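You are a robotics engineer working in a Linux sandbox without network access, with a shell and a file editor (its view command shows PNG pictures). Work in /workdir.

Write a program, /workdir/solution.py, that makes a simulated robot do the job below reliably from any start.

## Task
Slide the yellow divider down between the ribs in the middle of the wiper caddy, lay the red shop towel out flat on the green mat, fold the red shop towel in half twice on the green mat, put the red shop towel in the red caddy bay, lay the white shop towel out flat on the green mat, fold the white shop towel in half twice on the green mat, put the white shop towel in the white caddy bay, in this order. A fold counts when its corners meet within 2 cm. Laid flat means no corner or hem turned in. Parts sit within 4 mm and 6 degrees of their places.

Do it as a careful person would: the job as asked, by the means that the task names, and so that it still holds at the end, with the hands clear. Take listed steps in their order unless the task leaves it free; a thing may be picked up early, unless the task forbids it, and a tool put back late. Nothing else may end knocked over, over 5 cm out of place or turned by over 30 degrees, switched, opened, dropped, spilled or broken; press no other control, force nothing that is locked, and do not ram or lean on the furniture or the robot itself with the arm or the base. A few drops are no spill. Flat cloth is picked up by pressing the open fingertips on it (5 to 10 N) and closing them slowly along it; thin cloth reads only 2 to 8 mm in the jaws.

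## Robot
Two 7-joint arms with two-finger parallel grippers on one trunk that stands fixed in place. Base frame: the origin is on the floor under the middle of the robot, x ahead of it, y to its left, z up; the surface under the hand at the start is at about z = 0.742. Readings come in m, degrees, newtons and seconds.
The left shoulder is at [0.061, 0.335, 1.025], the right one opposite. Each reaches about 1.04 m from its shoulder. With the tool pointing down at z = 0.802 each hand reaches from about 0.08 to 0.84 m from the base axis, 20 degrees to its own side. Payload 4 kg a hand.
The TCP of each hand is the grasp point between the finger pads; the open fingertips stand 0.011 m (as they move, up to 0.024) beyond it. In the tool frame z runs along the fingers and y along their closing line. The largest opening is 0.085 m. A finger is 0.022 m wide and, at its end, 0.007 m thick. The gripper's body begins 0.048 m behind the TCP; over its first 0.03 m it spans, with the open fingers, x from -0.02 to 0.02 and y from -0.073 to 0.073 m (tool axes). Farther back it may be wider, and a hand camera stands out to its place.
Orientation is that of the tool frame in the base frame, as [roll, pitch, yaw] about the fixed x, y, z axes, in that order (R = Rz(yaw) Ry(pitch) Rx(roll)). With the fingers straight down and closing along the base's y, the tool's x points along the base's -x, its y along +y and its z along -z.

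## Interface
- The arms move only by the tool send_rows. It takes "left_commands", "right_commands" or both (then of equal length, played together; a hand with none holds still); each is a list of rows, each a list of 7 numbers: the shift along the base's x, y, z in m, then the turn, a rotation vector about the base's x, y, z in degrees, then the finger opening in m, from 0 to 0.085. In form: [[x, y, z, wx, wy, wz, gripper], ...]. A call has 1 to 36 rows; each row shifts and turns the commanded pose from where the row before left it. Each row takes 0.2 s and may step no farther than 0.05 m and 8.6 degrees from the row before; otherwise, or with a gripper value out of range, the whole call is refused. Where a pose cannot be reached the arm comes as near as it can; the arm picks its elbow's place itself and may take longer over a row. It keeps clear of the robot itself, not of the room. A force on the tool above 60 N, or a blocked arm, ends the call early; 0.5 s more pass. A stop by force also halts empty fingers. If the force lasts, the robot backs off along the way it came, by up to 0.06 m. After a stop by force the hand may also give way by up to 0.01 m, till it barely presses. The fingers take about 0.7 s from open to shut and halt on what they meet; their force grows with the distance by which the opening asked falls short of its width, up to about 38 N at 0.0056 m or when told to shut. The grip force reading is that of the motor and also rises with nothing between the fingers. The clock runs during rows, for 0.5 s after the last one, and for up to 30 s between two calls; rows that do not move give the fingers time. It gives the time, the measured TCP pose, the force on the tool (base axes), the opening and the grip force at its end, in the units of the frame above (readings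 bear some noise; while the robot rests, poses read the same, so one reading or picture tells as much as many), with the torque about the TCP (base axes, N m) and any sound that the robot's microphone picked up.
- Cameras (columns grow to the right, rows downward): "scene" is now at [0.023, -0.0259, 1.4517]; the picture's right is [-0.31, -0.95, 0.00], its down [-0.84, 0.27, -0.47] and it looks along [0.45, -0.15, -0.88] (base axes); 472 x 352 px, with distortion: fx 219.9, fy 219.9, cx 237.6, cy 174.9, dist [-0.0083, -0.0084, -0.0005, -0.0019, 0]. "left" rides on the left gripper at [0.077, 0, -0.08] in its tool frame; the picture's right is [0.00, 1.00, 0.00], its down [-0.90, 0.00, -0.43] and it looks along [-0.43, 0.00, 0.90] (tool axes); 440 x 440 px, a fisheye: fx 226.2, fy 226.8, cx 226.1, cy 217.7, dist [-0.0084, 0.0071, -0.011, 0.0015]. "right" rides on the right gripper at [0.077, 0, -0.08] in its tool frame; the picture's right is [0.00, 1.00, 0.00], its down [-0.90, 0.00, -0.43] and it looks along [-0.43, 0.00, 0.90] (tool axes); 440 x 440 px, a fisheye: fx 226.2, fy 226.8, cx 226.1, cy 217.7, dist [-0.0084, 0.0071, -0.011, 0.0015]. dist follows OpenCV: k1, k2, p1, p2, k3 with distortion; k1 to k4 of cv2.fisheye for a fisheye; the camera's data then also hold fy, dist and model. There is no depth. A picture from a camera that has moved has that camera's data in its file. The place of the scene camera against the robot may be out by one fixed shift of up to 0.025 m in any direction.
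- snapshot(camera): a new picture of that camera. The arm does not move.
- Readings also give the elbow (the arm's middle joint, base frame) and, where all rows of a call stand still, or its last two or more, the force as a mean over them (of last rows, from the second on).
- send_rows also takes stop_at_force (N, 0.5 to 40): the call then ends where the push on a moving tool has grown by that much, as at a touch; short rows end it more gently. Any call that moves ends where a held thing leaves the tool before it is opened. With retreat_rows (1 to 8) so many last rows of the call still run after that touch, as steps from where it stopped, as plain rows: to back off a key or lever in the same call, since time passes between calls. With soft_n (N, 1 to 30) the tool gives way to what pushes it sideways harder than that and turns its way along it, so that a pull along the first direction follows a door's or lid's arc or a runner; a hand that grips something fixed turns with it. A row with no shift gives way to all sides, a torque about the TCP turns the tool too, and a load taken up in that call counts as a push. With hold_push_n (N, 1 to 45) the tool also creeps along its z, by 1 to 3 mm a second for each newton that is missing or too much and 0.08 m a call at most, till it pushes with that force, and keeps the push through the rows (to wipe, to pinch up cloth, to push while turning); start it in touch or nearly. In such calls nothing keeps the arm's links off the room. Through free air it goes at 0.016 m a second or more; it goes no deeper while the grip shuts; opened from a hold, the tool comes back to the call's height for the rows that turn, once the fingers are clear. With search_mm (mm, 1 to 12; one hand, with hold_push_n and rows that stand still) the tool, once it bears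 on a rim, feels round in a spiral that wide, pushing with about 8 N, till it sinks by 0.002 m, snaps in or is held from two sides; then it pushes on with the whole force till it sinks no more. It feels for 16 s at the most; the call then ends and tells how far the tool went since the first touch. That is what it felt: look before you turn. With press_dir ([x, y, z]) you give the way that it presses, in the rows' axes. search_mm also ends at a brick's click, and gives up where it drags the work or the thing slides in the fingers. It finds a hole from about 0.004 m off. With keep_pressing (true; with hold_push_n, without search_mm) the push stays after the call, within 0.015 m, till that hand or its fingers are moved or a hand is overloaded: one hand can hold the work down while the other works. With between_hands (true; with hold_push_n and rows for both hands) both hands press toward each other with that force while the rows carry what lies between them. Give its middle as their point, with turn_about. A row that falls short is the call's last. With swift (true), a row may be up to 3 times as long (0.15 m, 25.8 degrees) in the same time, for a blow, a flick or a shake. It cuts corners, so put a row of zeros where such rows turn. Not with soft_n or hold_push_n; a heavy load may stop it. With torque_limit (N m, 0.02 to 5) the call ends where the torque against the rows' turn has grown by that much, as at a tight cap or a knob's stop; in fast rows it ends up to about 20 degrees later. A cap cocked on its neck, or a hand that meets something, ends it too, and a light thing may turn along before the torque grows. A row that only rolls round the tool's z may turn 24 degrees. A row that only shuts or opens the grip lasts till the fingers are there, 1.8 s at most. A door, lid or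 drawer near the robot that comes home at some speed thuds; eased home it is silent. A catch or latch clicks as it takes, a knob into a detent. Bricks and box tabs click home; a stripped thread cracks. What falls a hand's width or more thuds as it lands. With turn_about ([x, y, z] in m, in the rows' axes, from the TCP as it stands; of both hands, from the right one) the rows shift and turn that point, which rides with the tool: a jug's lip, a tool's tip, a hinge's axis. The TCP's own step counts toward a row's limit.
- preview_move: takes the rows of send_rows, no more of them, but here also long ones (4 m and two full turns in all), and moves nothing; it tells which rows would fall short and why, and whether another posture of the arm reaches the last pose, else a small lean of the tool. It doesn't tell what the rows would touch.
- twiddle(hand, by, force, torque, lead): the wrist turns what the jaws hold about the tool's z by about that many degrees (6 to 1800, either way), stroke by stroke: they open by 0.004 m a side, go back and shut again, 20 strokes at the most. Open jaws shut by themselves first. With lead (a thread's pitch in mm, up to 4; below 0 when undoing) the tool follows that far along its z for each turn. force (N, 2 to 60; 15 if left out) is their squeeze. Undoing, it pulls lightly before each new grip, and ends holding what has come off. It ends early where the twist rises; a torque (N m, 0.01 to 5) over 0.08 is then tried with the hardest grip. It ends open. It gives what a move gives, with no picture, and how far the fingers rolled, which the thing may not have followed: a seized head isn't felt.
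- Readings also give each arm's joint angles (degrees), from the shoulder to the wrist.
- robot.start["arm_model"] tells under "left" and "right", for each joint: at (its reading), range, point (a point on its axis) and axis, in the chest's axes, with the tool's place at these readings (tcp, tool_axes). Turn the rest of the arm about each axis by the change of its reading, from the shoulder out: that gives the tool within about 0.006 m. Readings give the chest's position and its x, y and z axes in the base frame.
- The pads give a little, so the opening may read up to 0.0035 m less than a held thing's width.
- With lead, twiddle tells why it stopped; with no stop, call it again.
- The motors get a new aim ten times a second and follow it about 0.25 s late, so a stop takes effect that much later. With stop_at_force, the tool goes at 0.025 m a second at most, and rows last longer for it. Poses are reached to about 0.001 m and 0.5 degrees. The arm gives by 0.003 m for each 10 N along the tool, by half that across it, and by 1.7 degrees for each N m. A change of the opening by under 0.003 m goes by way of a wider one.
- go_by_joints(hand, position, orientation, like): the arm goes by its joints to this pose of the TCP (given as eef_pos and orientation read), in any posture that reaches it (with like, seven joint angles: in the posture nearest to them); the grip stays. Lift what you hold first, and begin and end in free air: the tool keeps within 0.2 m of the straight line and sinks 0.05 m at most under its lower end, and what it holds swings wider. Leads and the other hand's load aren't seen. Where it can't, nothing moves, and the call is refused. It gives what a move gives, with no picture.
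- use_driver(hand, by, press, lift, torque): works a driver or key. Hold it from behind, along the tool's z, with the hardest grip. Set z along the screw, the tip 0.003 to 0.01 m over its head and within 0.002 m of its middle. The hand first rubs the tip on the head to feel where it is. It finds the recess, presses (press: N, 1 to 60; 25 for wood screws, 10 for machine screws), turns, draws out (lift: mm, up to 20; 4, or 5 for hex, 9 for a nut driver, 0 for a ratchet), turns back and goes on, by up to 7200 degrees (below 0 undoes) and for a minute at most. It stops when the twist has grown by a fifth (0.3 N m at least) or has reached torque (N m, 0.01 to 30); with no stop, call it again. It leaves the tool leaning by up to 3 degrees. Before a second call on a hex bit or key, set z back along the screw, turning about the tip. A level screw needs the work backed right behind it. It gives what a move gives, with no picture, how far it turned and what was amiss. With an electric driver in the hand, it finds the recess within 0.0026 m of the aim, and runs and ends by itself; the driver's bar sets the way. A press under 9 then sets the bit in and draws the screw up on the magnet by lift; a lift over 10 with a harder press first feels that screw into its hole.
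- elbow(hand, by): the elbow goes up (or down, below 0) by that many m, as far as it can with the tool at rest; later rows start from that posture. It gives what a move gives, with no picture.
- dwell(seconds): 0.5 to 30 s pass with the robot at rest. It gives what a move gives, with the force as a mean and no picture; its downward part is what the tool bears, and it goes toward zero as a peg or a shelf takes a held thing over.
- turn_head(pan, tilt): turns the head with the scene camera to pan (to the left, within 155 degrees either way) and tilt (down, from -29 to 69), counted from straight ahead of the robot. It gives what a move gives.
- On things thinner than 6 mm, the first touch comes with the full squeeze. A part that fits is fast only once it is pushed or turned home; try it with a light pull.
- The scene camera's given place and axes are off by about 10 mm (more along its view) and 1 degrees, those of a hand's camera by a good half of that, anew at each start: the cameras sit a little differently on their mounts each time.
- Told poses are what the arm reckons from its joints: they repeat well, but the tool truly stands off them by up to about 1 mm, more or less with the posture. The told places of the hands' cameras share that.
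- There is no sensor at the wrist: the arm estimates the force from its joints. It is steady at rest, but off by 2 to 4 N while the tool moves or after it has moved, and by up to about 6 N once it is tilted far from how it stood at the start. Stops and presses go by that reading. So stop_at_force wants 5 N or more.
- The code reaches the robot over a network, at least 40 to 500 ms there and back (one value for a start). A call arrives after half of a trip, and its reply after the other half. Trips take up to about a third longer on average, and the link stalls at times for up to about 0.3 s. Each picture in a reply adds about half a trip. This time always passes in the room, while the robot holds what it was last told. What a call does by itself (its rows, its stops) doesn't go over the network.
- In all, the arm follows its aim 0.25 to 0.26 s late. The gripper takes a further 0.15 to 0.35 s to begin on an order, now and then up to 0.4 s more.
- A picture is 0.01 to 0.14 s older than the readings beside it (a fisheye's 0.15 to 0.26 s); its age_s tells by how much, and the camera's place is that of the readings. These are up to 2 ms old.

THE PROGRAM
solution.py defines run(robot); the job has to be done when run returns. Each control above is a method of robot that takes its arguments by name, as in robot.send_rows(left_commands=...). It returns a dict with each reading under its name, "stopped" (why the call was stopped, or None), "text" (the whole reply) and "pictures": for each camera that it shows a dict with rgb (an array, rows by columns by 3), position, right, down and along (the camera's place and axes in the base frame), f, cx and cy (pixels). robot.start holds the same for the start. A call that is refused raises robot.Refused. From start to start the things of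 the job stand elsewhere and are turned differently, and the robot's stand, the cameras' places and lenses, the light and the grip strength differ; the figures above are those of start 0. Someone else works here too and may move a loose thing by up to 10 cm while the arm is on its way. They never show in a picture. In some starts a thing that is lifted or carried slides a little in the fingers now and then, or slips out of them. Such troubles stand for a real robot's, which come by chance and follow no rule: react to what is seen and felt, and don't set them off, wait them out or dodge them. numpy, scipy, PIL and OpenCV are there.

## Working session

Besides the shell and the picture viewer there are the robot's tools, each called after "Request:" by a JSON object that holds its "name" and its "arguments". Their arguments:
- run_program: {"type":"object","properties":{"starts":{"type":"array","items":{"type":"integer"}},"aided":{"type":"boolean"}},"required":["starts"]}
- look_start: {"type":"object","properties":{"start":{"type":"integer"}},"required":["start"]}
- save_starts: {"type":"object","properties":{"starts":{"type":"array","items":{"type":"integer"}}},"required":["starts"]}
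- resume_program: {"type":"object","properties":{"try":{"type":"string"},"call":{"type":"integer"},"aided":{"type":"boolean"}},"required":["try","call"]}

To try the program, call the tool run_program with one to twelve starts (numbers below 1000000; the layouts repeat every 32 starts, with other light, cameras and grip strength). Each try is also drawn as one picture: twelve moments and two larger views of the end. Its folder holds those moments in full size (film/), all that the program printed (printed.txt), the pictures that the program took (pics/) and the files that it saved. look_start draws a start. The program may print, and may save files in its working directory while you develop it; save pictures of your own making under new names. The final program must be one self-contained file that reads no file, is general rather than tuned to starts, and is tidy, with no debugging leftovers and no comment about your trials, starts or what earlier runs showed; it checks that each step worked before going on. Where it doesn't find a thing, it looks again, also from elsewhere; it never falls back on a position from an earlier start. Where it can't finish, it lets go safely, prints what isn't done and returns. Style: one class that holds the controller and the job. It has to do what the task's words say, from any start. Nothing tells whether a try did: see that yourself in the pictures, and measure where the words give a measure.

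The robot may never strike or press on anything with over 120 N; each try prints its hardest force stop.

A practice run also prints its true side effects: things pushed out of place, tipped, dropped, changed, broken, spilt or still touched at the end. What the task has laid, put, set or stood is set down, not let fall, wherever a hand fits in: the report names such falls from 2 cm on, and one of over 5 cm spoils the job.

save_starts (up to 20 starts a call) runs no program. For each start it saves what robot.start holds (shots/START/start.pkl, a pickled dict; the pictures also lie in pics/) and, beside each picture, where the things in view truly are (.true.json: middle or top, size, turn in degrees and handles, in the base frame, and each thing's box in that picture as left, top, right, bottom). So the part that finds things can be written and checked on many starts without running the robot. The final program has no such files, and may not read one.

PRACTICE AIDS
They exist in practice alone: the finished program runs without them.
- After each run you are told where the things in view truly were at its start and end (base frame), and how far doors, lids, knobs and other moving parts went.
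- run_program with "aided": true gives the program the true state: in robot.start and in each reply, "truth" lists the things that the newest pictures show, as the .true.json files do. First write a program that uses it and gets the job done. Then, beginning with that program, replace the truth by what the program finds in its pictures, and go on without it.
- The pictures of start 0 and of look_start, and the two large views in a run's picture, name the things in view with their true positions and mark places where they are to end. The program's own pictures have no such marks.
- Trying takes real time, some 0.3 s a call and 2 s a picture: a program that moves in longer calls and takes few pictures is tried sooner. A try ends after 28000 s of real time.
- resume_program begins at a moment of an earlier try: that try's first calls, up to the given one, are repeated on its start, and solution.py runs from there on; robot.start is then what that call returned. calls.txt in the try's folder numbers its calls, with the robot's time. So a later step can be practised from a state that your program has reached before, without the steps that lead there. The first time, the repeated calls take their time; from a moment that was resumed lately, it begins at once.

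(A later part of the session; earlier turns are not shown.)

Request:
{"name": "run_program", "arguments": {"starts": [0,3,6,8,21,23], "aided": true}}

```text
start 0: the program ran to its end; ended at 173 s after 66 calls; force stops 0; side effects: none; picture: runs/014_start0/film.png
truly, at the start (base frame, m): yellow divider middle [0.709, -0.208, 0.774], turned -84.0 degrees; red shop towel middle [0.43, 0.181, 0.754], its own corners [[0.352, 0.239, 0.746], [0.381, 0.156, 0.766], [0.532, 0.128, 0.741], [0.481, 0.27, 0.741]], 28% lying open; green mat top [0.483, -0.14, 0.742], turned -90.0 degrees; red caddy bay top [0.62, -0.475, 0.744], turned -90.0 degrees; white shop towel middle [0.657, 0.178, 0.751], its own corners [[0.567, 0.087, 0.741], [0.718, 0.078, 0.741], [0.767, 0.245, 0.741], [0.629, 0.257, 0.759]], 33% lying open; white caddy bay top [0.42, -0.475, 0.744], turned -90.0 degrees; wiper caddy middle [0.52, -0.475, 0.762], turned -90.0 degrees; divider rest middle [0.709, -0.208, 0.751], turned -84.0 degrees
truly, at the end (base frame, m): yellow divider middle [0.709, -0.208, 0.774], turned -84.0 degrees; red shop towel middle [0.494, -0.114, 0.743], its own corners [[0.342, 0.037, 0.743], [0.344, -0.253, 0.751], [0.641, -0.26, 0.743], [0.638, 0.036, 0.744]], 100% lying open; green mat top [0.483, -0.14, 0.742], turned -90.0 degrees; red caddy bay top [0.62, -0.475, 0.744], turned -90.0 degrees; white shop towel middle [0.656, 0.175, 0.751], its own corners [[0.589, 0.06, 0.743], [0.718, 0.078, 0.741], [0.767, 0.245, 0.741], [0.628, 0.255, 0.76]], 35% lying open; white caddy bay top [0.42, -0.475, 0.744], turned -90.0 degrees; divider rest middle [0.709, -0.208, 0.751], turned -84.0 degrees; wiper caddy middle [0.52, -0.475, 0.762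], turned -90.0 degrees

start 3: the program ran to its end; ended at 82 s after 30 calls; force stops 0; side effects: none; picture: runs/014_start3/film.png
truly, at the start (base frame, m): yellow divider middle [0.84, -0.081, 0.774], turned -69.0 degrees; red shop towel middle [0.538, 0.328, 0.754], its own corners [[0.468, 0.396, 0.746], [0.486, 0.31, 0.767], [0.632, 0.263, 0.741], [0.599, 0.41, 0.741]], 27% lying open; green mat top [0.583, -0.04, 0.742], turned -90.0 degrees; red caddy bay top [0.72, -0.375, 0.744], turned -90.0 degrees; white shop towel middle [0.779, 0.315, 0.751], its own corners [[0.72, 0.202, 0.741], [0.866, 0.238, 0.741], [0.857, 0.402, 0.741], [0.728, 0.383, 0.76]], 33% lying open; white caddy bay top [0.52, -0.375, 0.744], turned -90.0 degrees; wiper caddy middle [0.62, -0.375, 0.762], turned -90.0 degrees
truly, at the end (base frame, m): yellow divider middle [0.84, -0.081, 0.774], turned -69.0 degrees; red shop towel middle [0.538, 0.328, 0.754], its own corners [[0.468, 0.396, 0.746], [0.486, 0.31, 0.767], [0.632, 0.263, 0.741], [0.599, 0.41, 0.741]], 27% lying open; green mat top [0.583, -0.04, 0.742], turned -90.0 degrees; red caddy bay top [0.72, -0.375, 0.744], turned -90.0 degrees; white shop towel middle [0.779, 0.315, 0.751], its own corners [[0.72, 0.202, 0.741], [0.866, 0.238, 0.741], [0.857, 0.402, 0.741], [0.728, 0.383, 0.76]], 33% lying open; white caddy bay top [0.52, -0.375, 0.744], turned -90.0 degrees; divider rest middle [0.84, -0.081, 0.751], turned -69.0 degrees; wiper caddy middle [0.62, -0.375, 0.762], turned -90.0 degrees

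start 6: the program ran to its end; ended at 217 s after 69 calls; force stops 0; side effects: none; picture: runs/014_start6/film.png
truly, at the start (base frame, m): yellow divider middle [0.821, -0.046, 0.774], turned -90.0 degrees; red shop towel middle [0.474, 0.388, 0.754], its own corners [[0.406, 0.459, 0.746], [0.421, 0.371, 0.767], [0.564, 0.318, 0.741], [0.539, 0.466, 0.741]], 28% lying open; green mat top [0.582, 0.01, 0.742], turned -90.0 degrees; red caddy bay top [0.72, -0.325, 0.744], turned -90.0 degrees; white shop towel middle [0.75, 0.337, 0.751], its own corners [[0.651, 0.256, 0.742], [0.799, 0.232, 0.741], [0.852, 0.384, 0.741], [0.729, 0.419, 0.759]], 33% lying open; white caddy bay top [0.52, -0.325, 0.744], turned -90.0 degrees
truly, at the end (base frame, m): yellow divider middle [0.821, -0.046, 0.774], turned -90.0 degrees; red shop towel middle [0.563, 0.014, 0.743], its own corners [[0.41, 0.17, 0.743], [0.411, -0.13, 0.743], [0.71, -0.133, 0.745], [0.707, 0.164, 0.744]], 100% lying open; green mat top [0.582, 0.01, 0.742], turned -90.0 degrees; red caddy bay top [0.72, -0.325, 0.744], turned -90.0 degrees; white shop towel middle [0.75, 0.337, 0.751], its own corners [[0.651, 0.256, 0.742], [0.799, 0.232, 0.741], [0.852, 0.384, 0.741], [0.729, 0.419, 0.759]], 33% lying open; white caddy bay top [0.52, -0.325, 0.744], turned -90.0 degrees; divider rest middle [0.821, -0.046, 0.751], turned -90.0 degrees; wiper caddy middle [0.62, -0.325, 0.762], turned -90.0 degrees

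start 8: the program ran to its end; ended at 171 s after 66 calls; force stops 0; side effects: none; picture: runs/014_start8/film.png
truly, at the start (base frame, m): yellow divider middle [0.854, -0.209, 0.774], turned -92.0 degrees; red shop towel middle [0.518, 0.114, 0.754], its own corners [[0.467, 0.198, 0.747], [0.463, 0.11, 0.767], [0.59, 0.025, 0.741], [0.598, 0.176, 0.741]], 28% lying open; green mat top [0.583, -0.19, 0.742], turned -90.0 degrees; red caddy bay top [0.72, -0.525, 0.744], turned -90.0 degrees; white shop towel middle [0.782, 0.15, 0.751], its own corners [[0.675, 0.08, 0.741], [0.819, 0.039, 0.741], [0.889, 0.185, 0.741], [0.771, 0.233, 0.76]], 33% lying open; white caddy bay top [0.52, -0.525, 0.744], turned -90.0 degrees; wiper caddy middle [0.62, -0.525, 0.762], turned -90.0 degrees; divider rest middle [0.854, -0.209, 0.751], turned -92.0 degrees
truly, at the end (base frame, m): yellow divider middle [0.854, -0.209, 0.774], turned -92.0 degrees; red shop towel middle [0.572, -0.171, 0.744], its own corners [[0.42, -0.019, 0.743], [0.427, -0.316, 0.743], [0.721, -0.309, 0.743], [0.71, -0.02, 0.744]], 98% lying open; green mat top [0.583, -0.19, 0.742], turned -90.0 degrees; red caddy bay top [0.72, -0.525, 0.744], turned -90.0 degrees; white shop towel middle [0.782, 0.15, 0.751], its own corners [[0.675, 0.08, 0.741], [0.819, 0.039, 0.741], [0.889, 0.185, 0.741], [0.771, 0.233, 0.76]], 33% lying open; white caddy bay top [0.52, -0.525, 0.744], turned -90.0 degrees; divider rest middle [0.854, -0.209, 0.751], turned -92.0 degrees; wiper caddy middle [0.62, -0.525, 0.762], turned -90.0 degrees

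start 21: the program ran to its end; ended at 75 s after 30 calls; force stops 0; side effects: none; picture: runs/014_start21/film.png
truly, at the start (base frame, m): yellow divider middle [0.859, -0.176, 0.774], turned -70.0 degrees; red shop towel middle [0.545, 0.285, 0.754], its own corners [[0.467, 0.346, 0.747], [0.496, 0.262, 0.766], [0.645, 0.229, 0.741], [0.597, 0.372, 0.741]], 27% lying open; green mat top [0.583, -0.09, 0.742], turned -90.0 degrees; red caddy bay top [0.72, -0.425, 0.744], turned -90.0 degrees; white shop towel middle [0.793, 0.301, 0.751], its own corners [[0.719, 0.197, 0.741], [0.869, 0.212, 0.741], [0.881, 0.373, 0.741], [0.754, 0.377, 0.758]], 33% lying open; white caddy bay top [0.52, -0.425, 0.744], turned -90.0 degrees; wiper caddy middle [0.62, -0.425, 0.762], turned -90.0 degrees
truly, at the end (base frame, m): yellow divider middle [0.859, -0.176, 0.774], turned -70.0 degrees; red shop towel middle [0.545, 0.285, 0.754], its own corners [[0.467, 0.346, 0.747], [0.496, 0.262, 0.766], [0.645, 0.229, 0.741], [0.597, 0.372, 0.741]], 27% lying open; green mat top [0.583, -0.09, 0.742], turned -90.0 degrees; red caddy bay top [0.72, -0.425, 0.744], turned -90.0 degrees; white shop towel middle [0.793, 0.301, 0.751], its own corners [[0.719, 0.197, 0.741], [0.869, 0.212, 0.741], [0.881, 0.373, 0.741], [0.754, 0.377, 0.758]], 33% lying open; white caddy bay top [0.52, -0.425, 0.744], turned -90.0 degrees; wiper caddy middle [0.62, -0.425, 0.762], turned -90.0 degrees; divider rest middle [0.859, -0.176, 0.751], turned -70.0 degrees

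start 23: the program ran to its end; ended at 54 s after 26 calls; force stops 0; side effects: none; picture: runs/014_start23/film.png
truly, at the start (base frame, m): yellow divider middle [0.757, -0.262, 0.774], turned -88.0 degrees; red shop towel middle [0.445, 0.104, 0.754], its own corners [[0.377, 0.175, 0.748], [0.392, 0.089, 0.767], [0.535, 0.034, 0.741], [0.509, 0.183, 0.741]], 27% lying open; green mat top [0.483, -0.19, 0.742], turned -90.0 degrees; red caddy bay top [0.62, -0.525, 0.744], turned -90.0 degrees; white shop towel middle [0.675, 0.201, 0.751], its own corners [[0.592, 0.104, 0.741], [0.742, 0.106, 0.741], [0.775, 0.268, 0.741], [0.641, 0.278, 0.76]], 33% lying open; white caddy bay top [0.42, -0.525, 0.744], turned -90.0 degrees; wiper caddy middle [0.52, -0.525, 0.762], turned -90.0 degrees; divider rest middle [0.757, -0.262, 0.751], turned -88.0 degrees
truly, at the end (base frame, m): yellow divider middle [0.757, -0.262, 0.774], turned -88.0 degrees; red shop towel middle [0.445, 0.104, 0.754], its own corners [[0.377, 0.175, 0.748], [0.392, 0.089, 0.767], [0.535, 0.034, 0.741], [0.509, 0.183, 0.741]], 27% lying open; green mat top [0.483, -0.19, 0.742], turned -90.0 degrees; red caddy bay top [0.62, -0.525, 0.744], turned -90.0 degrees; white shop towel middle [0.675, 0.201, 0.751], its own corners [[0.592, 0.104, 0.741], [0.742, 0.106, 0.741], [0.775, 0.268, 0.741], [0.641, 0.278, 0.76]], 33% lying open; white caddy bay top [0.42, -0.525, 0.744], turned -90.0 degrees; wiper caddy middle [0.52, -0.525, 0.762], turned -90.0 degrees; divider rest middle [0.757, -0.262, 0.751], turned -88.0 degrees
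```

```bash
cd /workdir && ls && ls src dev && wc -l src/*.py && cat src/00_head.py src/10_motion.py
```

```text
__pycache__
crop.py
dev
lg.sh
mk.sh
mont.py
pics
runs
shots
show_truth.py
solution.py
src
start0
tv.py
dev:
cam.py
colors.py
devbase.py
e1.py
e2.py
e3.py
e4.py
e5.py
e6.py
e7.py
e8.py
lib0.py
off.py
reach.py
which.py

src:
00_head.py
10_motion.py
20_camera.py
30_mat.py
40_divider.py
41_divider.py
50_towel.py
60_spread.py
   66 src/00_head.py
  172 src/10_motion.py
  153 src/20_camera.py
   91 src/30_mat.py
  100 src/40_divider.py
  158 src/41_divider.py
   57 src/50_towel.py
  133 src/60_spread.py
  930 total
"""Fits the divider into the wiper caddy, then spreads, folds and stows both shop towels."""
import itertools

import cv2
import numpy as np
from scipy.optimize import least_squares
from scipy.spatial.transform import Rotation

HANDS = ("left", "right")
SIDE = {"left": 1.0, "right": -1.0}
OTHER = {"left": "right", "right": "left"}

# The robot (m). A pose is [x, y, z, yaw, lean x, lean y, opening]: the yaw turns the hand that
# points straight down, and the lean (degrees) tips its wrist toward +x or +y.
SHOULDER = np.array([0.06, 0.33, 1.025])
WRIST_TO_TCP = 0.31
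WRIST_RANGE = (0.275, 0.718)
POINTING_DOWN = Rotation.from_euler("xyz", [180, 0, 180], degrees=True)
PARKED_JOINTS = [-30.0, 21.0, 0.0, 87.0, 0.0, 72.0, 120.0]
OPEN = 0.085
FINGERTIP = 0.024
FINGER_WIDTH = 0.022

# The things (m).
MAT_Z = 0.742
TABLE_Z = MAT_Z - 0.002
TRAVEL_Z = MAT_Z + 0.13
MAT_SIZE = np.array([0.365, 0.4])
TOWEL_SIDE = 0.295
TOUCH_Z = MAT_Z + FINGERTIP + 0.003
PINCH_GAP = 0.045
DIVIDER_SIZE = np.array([0.194, 0.006, 0.06])
DIVIDER_CORNERS = np.array(list(itertools.product((-0.5, 0.5), repeat=3))) * DIVIDER_SIZE
# How freely a fit shifts (m) and turns (degrees) the divider on its length, thickness and height.
STANDING = np.array([0.03, 0.03, 0.0003, 0.2, 0.2, 10.0])
LYING = np.array([0.03, 0.001, 0.03, 0.3, 10.0, 0.3])
HELD = np.array([0.02, 0.003, 0.0001, 0.1, 0.05, 1.0])
SEATED = np.array([0.003, 0.0005, 0.02, 0.1, 3.0, 0.1])
CADDY_FLOOR_Z = TABLE_Z + 0.004
CADDY_RIM_Z = TABLE_Z + 0.045
SEATED_Z = CADDY_FLOOR_Z + DIVIDER_SIZE[2] / 2
CADDY_SIZE = np.array([0.4, 0.204])
BAY_OFFSET = 0.1
LABEL_SIZE = np.array([0.165, 0.17])

# Colours as log(R/G) and log(B/G), counted from the table top's.
TABLE_TINT = np.array([0.2, -0.28])
TINTS = (("table", (0.0, 0.0)), ("green", (-0.57, 0.04)), ("red", (0.5, 0.22)),
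         ("white", (-0.18, 0.26)), ("yellow", (0.03, -0.8)), ("yellow", (-0.17, -0.27)))


class TowelJob:
    """Moves the two arms, reads their cameras and does the job step by step.

    A step that goes wrong raises RuntimeError; the caller makes the hands safe and tries again.
    """

    def __init__(self, robot):
        self.robot = robot
        self.now = robot.start
        self.aim = {hand: self.measured(hand, 0.0, OPEN) for hand in HANDS}
        self.mount_error = {hand: np.zeros(6) for hand in HANDS}
        self.survey = []
        self.mat = None
        self.caddy = None

    # ------------------------------------------------------------------ poses

    @staticmethod
    def rotation(pose):
        lean = Rotation.from_rotvec([-pose[5], pose[4], 0.0], degrees=True)
        return lean * Rotation.from_euler("z", pose[3], degrees=True) * POINTING_DOWN

    @staticmethod
    def unit(degrees):
        return np.array([np.cos(np.radians(degrees)), np.sin(np.radians(degrees))])

    @staticmethod
    def bearing(vector):
        return float(np.degrees(np.arctan2(vector[1], vector[0])))

    @staticmethod
    def nearest_turn(angle, to, period=360.0):
        return angle + period * np.round((to - angle) / period)

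    @staticmethod
    def altered(pose, by=(0.0, 0.0, 0.0), z=None, gap=None):
        pose = np.array(pose, float)
        pose[:len(by)] += by
        if z is not None:
            pose[2] = z
        if gap is not None:
            pose[6] = gap
        return pose

    def pose_of(self, at, rotation, near_yaw, gap):
        up = -rotation.apply([0.0, 0.0, 1.0])
        lean = np.degrees(np.arccos(np.clip(up[2], -1, 1))) * up[:2] / (np.hypot(*up[:2]) + 1e-12)
        pose = np.r_[at, 0.0, lean, gap]
        yaw = (self.rotation(pose).inv() * rotation).as_rotvec(degrees=True)[2]
        pose[3] = self.nearest_turn(-yaw, near_yaw)
        return pose

    def measured(self, hand, near_yaw=None, gap=None):
        rotation = Rotation.from_euler("xyz", self.now[hand + "_orientation"], degrees=True)
        if near_yaw is None:
            near_yaw, gap = self.aim[hand][3], self.aim[hand][6]
        return self.pose_of(self.now[hand + "_eef_pos"], rotation, near_yaw, gap)

    def shortfall(self, hand, pose):
        """The shift that brings the wrist of this pose into the range that the arm serves."""
        arm = pose[:3] - self.rotation(pose).apply([0.0, 0.0, WRIST_TO_TCP]) - SHOULDER * [1.0, SIDE[hand], 1.0]
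        length = np.linalg.norm(arm)
        return arm * (np.clip(length, *WRIST_RANGE) / length - 1.0)

    def overreach(self, hand, pose):
        return np.linalg.norm(self.shortfall(hand, pose))

    def within_reach(self, hand, pose):
        shift = self.shortfall(hand, pose)
        return self.altered(pose, by=shift * max(1.0 - 0.006 / (np.linalg.norm(shift) + 1e-9), 0.0))

    def reach(self, hand, at, yaw, gap, lean=(0.0, 0.0), pivot=FINGERTIP):
        """An upright hand at `at`, leaned as far as it takes about a point `pivot` below its TCP."""
        inward = SHOULDER[:2] * [1.0, SIDE[hand]] - np.asarray(at[:2])
        inward /= np.linalg.norm(inward)
        poses = []
        for more in sorted(range(-20, 46), key=abs):
            pose = np.r_[at, yaw, lean + more * inward, gap]
            pose[:3] -= self.rotation(pose).apply([0.0, 0.0, pivot]) + [0.0, 0.0, pivot]
            if not self.overreach(hand, pose):
                return pose
            poses.append(pose)
        return min(poses, key=lambda pose: self.overreach(hand, pose))

    def gap(self, hand):
        return self.now[hand + "_finger_gap"]

    def force(self, hand):
        return np.array(self.now[hand + "_wrist_force"])

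    # ------------------------------------------------------------------ moving

    def plan(self, legs):
        """Cuts legs into rows of poses. A leg holds a pose for each hand that moves, and may hold
        `step` (m a row), `rows` (the least number) and `ramp` (the opening changes gradually)."""
        hands = [hand for hand in HANDS if any(hand in leg for leg in legs)]
        tracks = {hand: [self.aim[hand]] for hand in hands}
        for leg in legs:
            ends = {hand: (tracks[hand][-1], leg.get(hand, tracks[hand][-1])) for hand in hands}
            count = leg.get("rows", 1)
            for start, end in ends.values():
                turn = abs(end[3] - start[3]) + np.linalg.norm(end[4:6] - start[4:6])
                count = max(count, np.linalg.norm(end[:3] - start[:3]) / leg.get("step", 0.042),
                            turn / 8.2)
            count = int(np.ceil(count))
            for hand, (start, end) in ends.items():
                for pose in np.linspace(start, end, count + 1)[1:]:
                    pose = self.within_reach(hand, pose) if hand in leg else pose
                    tracks[hand].append(pose if leg.get("ramp") else self.altered(pose, gap=end[6]))
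        return tracks

    def rows_of(self, track):
        return [[*map(float, end[:3] - start[:3]),
                 *map(float, (self.rotation(end) * self.rotation(start).inv()).as_rotvec(degrees=True)),
                 float(np.clip(end[6], 0.0, OPEN))] for start, end in zip(track, track[1:])]

    def attempt(self, *legs, **options):
        """Plays the legs, and tells whether they were played to their end."""
        tracks = self.plan(legs)
        for first in range(0, len(next(iter(tracks.values()))) - 1, 36):
            parts = {hand: track[first:first + 37] for hand, track in tracks.items()}
            rows = {hand + "_commands": self.rows_of(part) for hand, part in parts.items()}
            self.now = self.robot.send_rows(**rows, **options)
            cut = bool(self.now["stopped"]) or "out of reach" in self.now["text"]
            for hand, part in parts.items():
                self.follow(hand, part, cut, "hold_push_n" in options)
            if cut:
                return False
        return True

    def follow(self, hand, track, cut, pushed):
        """Keeps the aim in step with the robot's own commanded pose."""
        if cut:
            here = np.array(self.now[hand + "_eef_pos"])
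            rotation = Rotation.from_euler("xyz", self.now[hand + "_orientation"], degrees=True)
            reached = min(track, key=lambda pose: np.linalg.norm(pose[:3] - here)
                          + 0.1 * (self.rotation(pose) * rotation.inv()).magnitude())
            self.aim[hand] = self.measured(hand, reached[3], reached[6])
            return
        self.aim[hand] = track[-1].copy()
        actual = self.measured(hand)
        if pushed:
            self.aim[hand][2] = actual[2] - 0.0003 * self.force(hand)[2]
        elif np.linalg.norm(self.force(hand)) < 3.5:
            if np.linalg.norm(actual[:3] - self.aim[hand][:3]) > 0.002:
                self.aim[hand][:3] = actual[:3]
            if np.linalg.norm(actual[3:6] - self.aim[hand][3:6]) > 0.8:
                self.aim[hand][3:6] = actual[3:6]

    def move(self, *legs, **options):
        if not self.attempt(*legs, **options):
            raise RuntimeError(self.now["stopped"] or "a pose was out of reach")

    def parking(self, hand):
        """A pose out of the other arm's way."""
        return self.reach(hand, [0.45, 0.55 * SIDE[hand], MAT_Z + 0.27], 90.0 * SIDE[hand], OPEN)

    def unwind(self, hand):
        """Parks the hand by way of its joints, which brings the arm into its roomiest posture."""
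        pose = self.parking(hand)
        orientation = self.rotation(pose).as_euler("xyz", degrees=True)
        try:
            self.now = self.robot.go_by_joints(hand=hand, position=pose[:3].tolist(),
                                               orientation=orientation.tolist(), like=PARKED_JOINTS)
        except self.robot.Refused:
            return
        self.aim[hand] = self.measured(hand, pose[3], self.aim[hand][6])

    def fly(self, settle=0, **goals):
        """Takes empty hands to their goals, rising clear of the things on the table first."""
        for last in (False, True):
            low = [hand for hand in goals if self.aim[hand][2] < TRAVEL_Z - 0.01]
            legs = [{hand: self.altered(self.aim[hand], z=TRAVEL_Z) for hand in low}] if low else []
            legs.append({hand: self.altered(goal, z=max(goal[2], TRAVEL_Z)) for hand, goal in goals.items()})
            if any(goal[2] < TRAVEL_Z for goal in goals.values()):
                legs.append({**goals, "step": 0.03})
            if settle:
                legs.append({**goals, "rows": settle})
            if self.attempt(*legs):
                return
            if last or self.now["stopped"]:
                raise RuntimeError(self.now["stopped"] or "a pose was out of reach")
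            self.attempt({hand: self.altered(self.aim[hand], z=max(self.aim[hand][2], TRAVEL_Z + 0.08))
                          for hand in goals})
            for hand in goals:
                self.unwind(hand)
```

```bash
cd /workdir && cat src/20_camera.py src/30_mat.py
```

```text
    # ------------------------------------------------------------------ cameras

    def shoot(self, camera):
        return self.view_of(camera, self.robot.snapshot(camera=camera)["pictures"][camera])

    def view_of(self, camera, picture):
        """A picture with its camera's place, the pixels that show the room, and their tints."""
        view = dict(picture, camera=camera,
                    axes=np.array([picture["right"], picture["down"], picture["along"]], float))
        rgb = cv2.GaussianBlur(np.asarray(picture["rgb"], np.float32), (0, 0), 0.7)
        rows, columns = np.indices(rgb.shape[:2])
        free = np.ones(rgb.shape[:2], bool)
        if camera != "scene":
            aside, gap = np.abs(columns - picture["cx"]), self.gap(camera)
            free = (rows < 243) | ((aside < max(1300 * gap - 50, 600 * gap - 8)) & (rows < 345))
            free |= (aside > 48 + 950 * gap) & (rows < 285)
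            free &= np.hypot(columns - picture["cx"], rows - picture["cy"]) < 240
        free[:2], free[-2:], free[:, :2], free[:, -2:] = False, False, False, False
        view["image"], view["free"] = rgb, free
        view["table"] = self.table_colour(view)
        return view

    @staticmethod
    def tint(rgb):
        logs = np.log(np.maximum(rgb, 0.0) + 3.0)
        return logs[..., [0, 2]] - logs[..., [1]]

    def table_colour(self, view):
        """The table top's colour in this picture, the reference for all other colours."""
        rgb = view["image"][view["free"] & (view["image"][..., 1] > 50)]
        tints, centre = self.tint(rgb), TABLE_TINT
        for radius in (0.2, 0.12, 0.08):
            near = np.linalg.norm(tints - centre, axis=1) < radius
            if near.sum() < 200:
                return 130.0 * np.exp([centre[0], 0.0, centre[1]])
            centre = np.median(tints[near], axis=0)
        return np.median(rgb[near], axis=0)

    def placed(self, view, error=None):
        """The camera's place and axes, with the error of its mount taken out."""
        if error is None:
            error = self.mount_error.get(view["camera"], np.zeros(6))
        return (view["position"] + error[:3] @ view["axes"],
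                Rotation.from_rotvec(error[3:]).as_matrix() @ view["axes"])

    def project(self, view, points):
        position, axes = self.placed(view)
        x, y, z = np.moveaxis((np.asarray(points, float) - position) @ axes.T, -1, 0)
        k = view["dist"]
        if view["model"] == "fisheye":
            radius = np.hypot(x, y) + 1e-12
            angle = np.arctan2(radius, z)
            scale = angle * np.polyval([k[3], k[2], k[1], k[0], 1.0], angle ** 2) / radius
        else:
            z = np.maximum(z, 1e-6)
            scale = np.polyval([k[1], k[0], 1.0], np.minimum((x * x + y * y) / z ** 2, 2.5)) / z
        return np.stack([view["cx"] + view["f"] * x * scale, view["cy"] + view["fy"] * y * scale], -1)

    def rays(self, view, pixels, error=None):
        """The place of a hand's camera and the directions in which it sees these pixels."""
        position, axes = self.placed(view, error)
        offset = (np.asarray(pixels, float) - [view["cx"], view["cy"]]) / [view["f"], view["fy"]]
        radius = np.linalg.norm(offset, axis=-1, keepdims=True) + 1e-12
        angle, k = radius, view["dist"]
        for _ in range(5):
            angle = radius / np.polyval([k[3], k[2], k[1], k[0], 1.0], angle ** 2)
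        return position, np.concatenate([offset / radius * np.sin(angle), np.cos(angle)], -1) @ axes

    def on_level(self, view, pixels, z, error=None):
        position, directions = self.rays(view, pixels, error)
        return position[:2] + directions[..., :2] * (z - position[2]) / directions[..., 2:]

    @staticmethod
    def read(view, pixels):
        """Colours (over the table's) at a 2D array of pixels, and where they show the room."""
        u, v = np.moveaxis(pixels.astype(np.float32), -1, 0)
        rgb = cv2.remap(view["image"], u, v, cv2.INTER_LINEAR)
        seen = cv2.remap(view["free"].astype(np.uint8), u, v, cv2.INTER_NEAREST) > 0
        return rgb * (130.0 / view["table"]), seen

    def sample(self, view, points):
        return self.read(view, self.project(view, points))

    def top_view(self, view, centre, half, z, cell):
        """The picture as a map of the level z: its colours, what is seen, and the cells' places."""
        steps = np.arange(-half, half, cell)
        places = np.stack(np.meshgrid(centre[0] + steps, centre[1] + steps, indexing="ij"), -1)
        rgb, seen = self.sample(view, np.dstack([places, np.full(places.shape[:2], z)]))
        return rgb, seen, places

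    def mask_of(self, rgb, colour):
        tints = self.tint(rgb)
        nearest = np.argmin([np.linalg.norm(tints - tint, axis=-1) for _, tint in TINTS], axis=0)
        return np.array([name == colour for name, _ in TINTS])[nearest] & (rgb.max(axis=-1) > 40)

    @staticmethod
    def patches(mask, least=1):
        """The connected parts of a mask with their holes filled, the largest first."""
        contours, _ = cv2.findContours(mask.astype(np.uint8), cv2.RETR_EXTERNAL, cv2.CHAIN_APPROX_NONE)
        contours = sorted((c for c in contours if cv2.contourArea(c) >= least),
                          key=cv2.contourArea, reverse=True)
        return [cv2.drawContours(np.zeros(mask.shape, np.uint8), [c], -1, 1, -1) > 0 for c in contours]

    def box_of(self, points, near_turn=0.0):
        """Middle, size and turn of the least rectangle round the points, turned about as given."""
        _, _, turn = cv2.minAreaRect(np.asarray(points, np.float32) * 1000)
        turn = self.nearest_turn(turn, near_turn, 90.0)
        axes = np.array([self.unit(turn), self.unit(turn + 90)])
        low, high = (points @ axes.T).min(axis=0), (points @ axes.T).max(axis=0)
        return (low + high) / 2 @ axes, high - low, turn

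    def sharpen(self, view, pixels, across):
        """Moves pixels along `across` onto the edge there. Gives those that lie on a clear edge,
        and the colours beyond it."""
        across = across / (np.linalg.norm(across, axis=1, keepdims=True) + 1e-12)
        offsets = np.linspace(-4.0, 4.0, 33)
        rgb, seen = self.read(view, pixels[:, None] + offsets[:, None] * across[:, None])
        near, far = rgb[:, :4].mean(axis=1), rgb[:, -4:].mean(axis=1)
        contrast = np.linalg.norm(far - near, axis=1)
        clear = seen.all(axis=1) & (contrast > 25)
        share = np.einsum("ijk,ik->ij", rgb - near[:, None], far - near)[clear] / contrast[clear, None] ** 2
        crossing = [np.interp(0.5, np.maximum.accumulate(row), offsets) for row in share]
        return pixels[clear] + np.reshape(crossing, (-1, 1)) * across[clear], far[clear]

    def border(self, view, mask, every=1):
        """The pixels on the outer border of a mask of the picture, and the colours beyond them."""
        contours, _ = cv2.findContours(mask.astype(np.uint8), cv2.RETR_EXTERNAL, cv2.CHAIN_APPROX_NONE)
        pixels = [contour[::every, 0] for contour in contours if len(contour) > 12]
        if not pixels:
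            return np.zeros((0, 2)), np.zeros((0, 3))
        u, v = np.vstack(pixels).T
        down, right = np.gradient(cv2.GaussianBlur(mask.astype(np.float32), (0, 0), 2.0))
        return self.sharpen(view, np.stack([u, v], -1).astype(float), -np.stack([right[v, u], down[v, u]], -1))

    def coloured(self, view, colour):
        """The mask of the picture's pixels that have this colour."""
        return self.mask_of(view["image"] * (130.0 / view["table"]), colour) & view["free"]

    def outside_box(self, points, box, size):
        """How far level points lie outside a rectangle (x, y, turn); below 0 inside it."""
        axes = np.array([self.unit(box[2]), self.unit(box[2] + 90)])
        return (np.abs((points - box[:2]) @ axes.T) - np.asarray(size) / 2).max(axis=-1)

    def looking_at(self, hand, target, height, yaw=None):
        """The pose whose camera stands `height` above the mat's level, over the target."""
        yaw = 90.0 * SIDE[hand] if yaw is None else yaw
        at = np.asarray(target[:2]) + (0.077 - 0.03 * height) * self.unit(yaw)
        return self.reach(hand, [*at, MAT_Z + height - 0.08], yaw, OPEN, pivot=height - 0.08)

    def look(self, hand, pose):
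        self.fly(settle=2, **{hand: pose, OTHER[hand]: self.parking(OTHER[hand])})
        return self.shoot(hand)

    # ------------------------------------------------------------------ the mat

    def mat_in(self, view):
        """Middle and turn of the green patch that best matches the mat, or None."""
        cell = 0.005
        rgb, seen, places = self.top_view(view, (0.6, 0.0), 0.7, MAT_Z, cell)
        table = self.mask_of(rgb, "table") & seen
        for patch in self.patches(self.mask_of(rgb, "green") & seen, 0.4 * MAT_SIZE.prod() / cell ** 2):
            middle, size, turn = self.box_of(places[patch])
            rim = (cv2.dilate(patch.astype(np.uint8), np.ones((7, 7))) > 0) & ~patch & seen
            if np.abs(size - MAT_SIZE).max() < 0.05 and table[rim].mean() > 0.4:
                return np.r_[middle, turn]
        return None

    def find_mat(self):
        for camera in ("scene", "right", "left"):
            self.mat = self.mat_in(self.view_of(camera, self.robot.start["pictures"][camera]))
            if self.mat is not None:
                return
        for hand, y in itertools.product(("right", "left"), (0.1, -0.05, 0.3)):
            self.fly(**{hand: self.looking_at(hand, (0.52, y * SIDE[hand]), 0.42),
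                        OTHER[hand]: self.parking(OTHER[hand])})
            for camera in (hand, "scene"):
                self.mat = self.mat_in(self.shoot(camera))
                if self.mat is not None:
                    return
        raise RuntimeError("the green mat was not found")

    def on_mat(self, ahead, left):
        return self.mat[:2] + ahead * self.unit(self.mat[2]) + left * self.unit(self.mat[2] + 90)

    def search(self, finder, name, views=()):
        """What `finder` finds in these views or, failing that, in new ones from all round the mat."""
        for view in views:
            found = finder(view)
            if found is not None:
                return found
        for hand, ahead, aside, yaw in (("right", 0.05, 0.0, 0), ("right", 0.05, 0.3, 90),
                                        ("left", 0.05, 0.3, 90), ("right", 0.2, 0.1, 90),
                                        ("left", 0.2, 0.1, 90), ("left", -0.05, 0.0, 0)):
            pose = self.looking_at(hand, self.on_mat(ahead, aside * SIDE[hand]), 0.38, yaw * SIDE[hand])
            found = finder(self.look(hand, pose))
            if found is not None:
                return found
        raise RuntimeError(f"the {name} was not found")

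    def look_down_on(self, place, height, finder, name):
        """Looks from above at a thing thought to be there, and follows it if it is elsewhere."""
        for _ in range(3):
            hand = "right" if place[1] < self.mat[1] + 0.15 else "left"
            view = self.look(hand, self.looking_at(hand, place, height))
            found = self.search(finder, name, [view])
            seen_at = np.atleast_2d(found[0] if isinstance(found, tuple) else found)[:, :2].mean(axis=0)
            if np.linalg.norm(seen_at - place[:2]) < 0.17 * height:
                break
            place = seen_at
        return view, found

    def calibrate(self, hand):
        """Finds how the hand's camera sits on its mount, from several views of the mat's edges."""
        views = []
        for yaw, height, ahead, aside in ((0, 0.33, -0.03, 0.03), (170, 0.3, -0.02, 0.05),
                                          (130, 0.22, -0.1, 0.12), (90, 0.33, 0.0, 0.03)):
            pose = self.looking_at(hand, self.on_mat(ahead, aside * SIDE[hand]), height, yaw * SIDE[hand])
            views.append(self.look(hand, pose))
            if len(views) == 1 and self.mat_in(views[0]) is not None:
                self.mat = self.mat_in(views[0])
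        self.fit_mount(hand, views)
        self.survey += views

    def fit_mount(self, hand, views):
        edges = []
        for view in views:
            pixels, beyond = self.border(view, self.coloured(view, "green"), every=6)
            edges.append(pixels[self.mask_of(beyond, "table")])

        def off_edge(guess):
            points = [self.on_level(view, pixels, MAT_Z, guess[:6]) for view, pixels in zip(views, edges)]
            return self.outside_box(np.vstack(points), guess[6:9], guess[9:])

        guess = np.r_[self.mount_error[hand], self.mat, MAT_SIZE]
        for span in (0.04, 0.004):
            near = np.abs(off_edge(guess)) < span
            if near.sum() < 150:
                raise RuntimeError("too little of the mat's edge was seen")
            fit = least_squares(lambda x: 1000 * np.r_[off_edge(x)[near], 0.05 * x[:3], 0.03 * x[3:6],
                                                       3.0 * (x[9:] - MAT_SIZE)],
                                guess, loss="soft_l1", f_scale=0.4, x_scale="jac")
            guess = fit.x
        self.mount_error[hand], self.mat = guess[:6], guess[6:9]
        return fit
```

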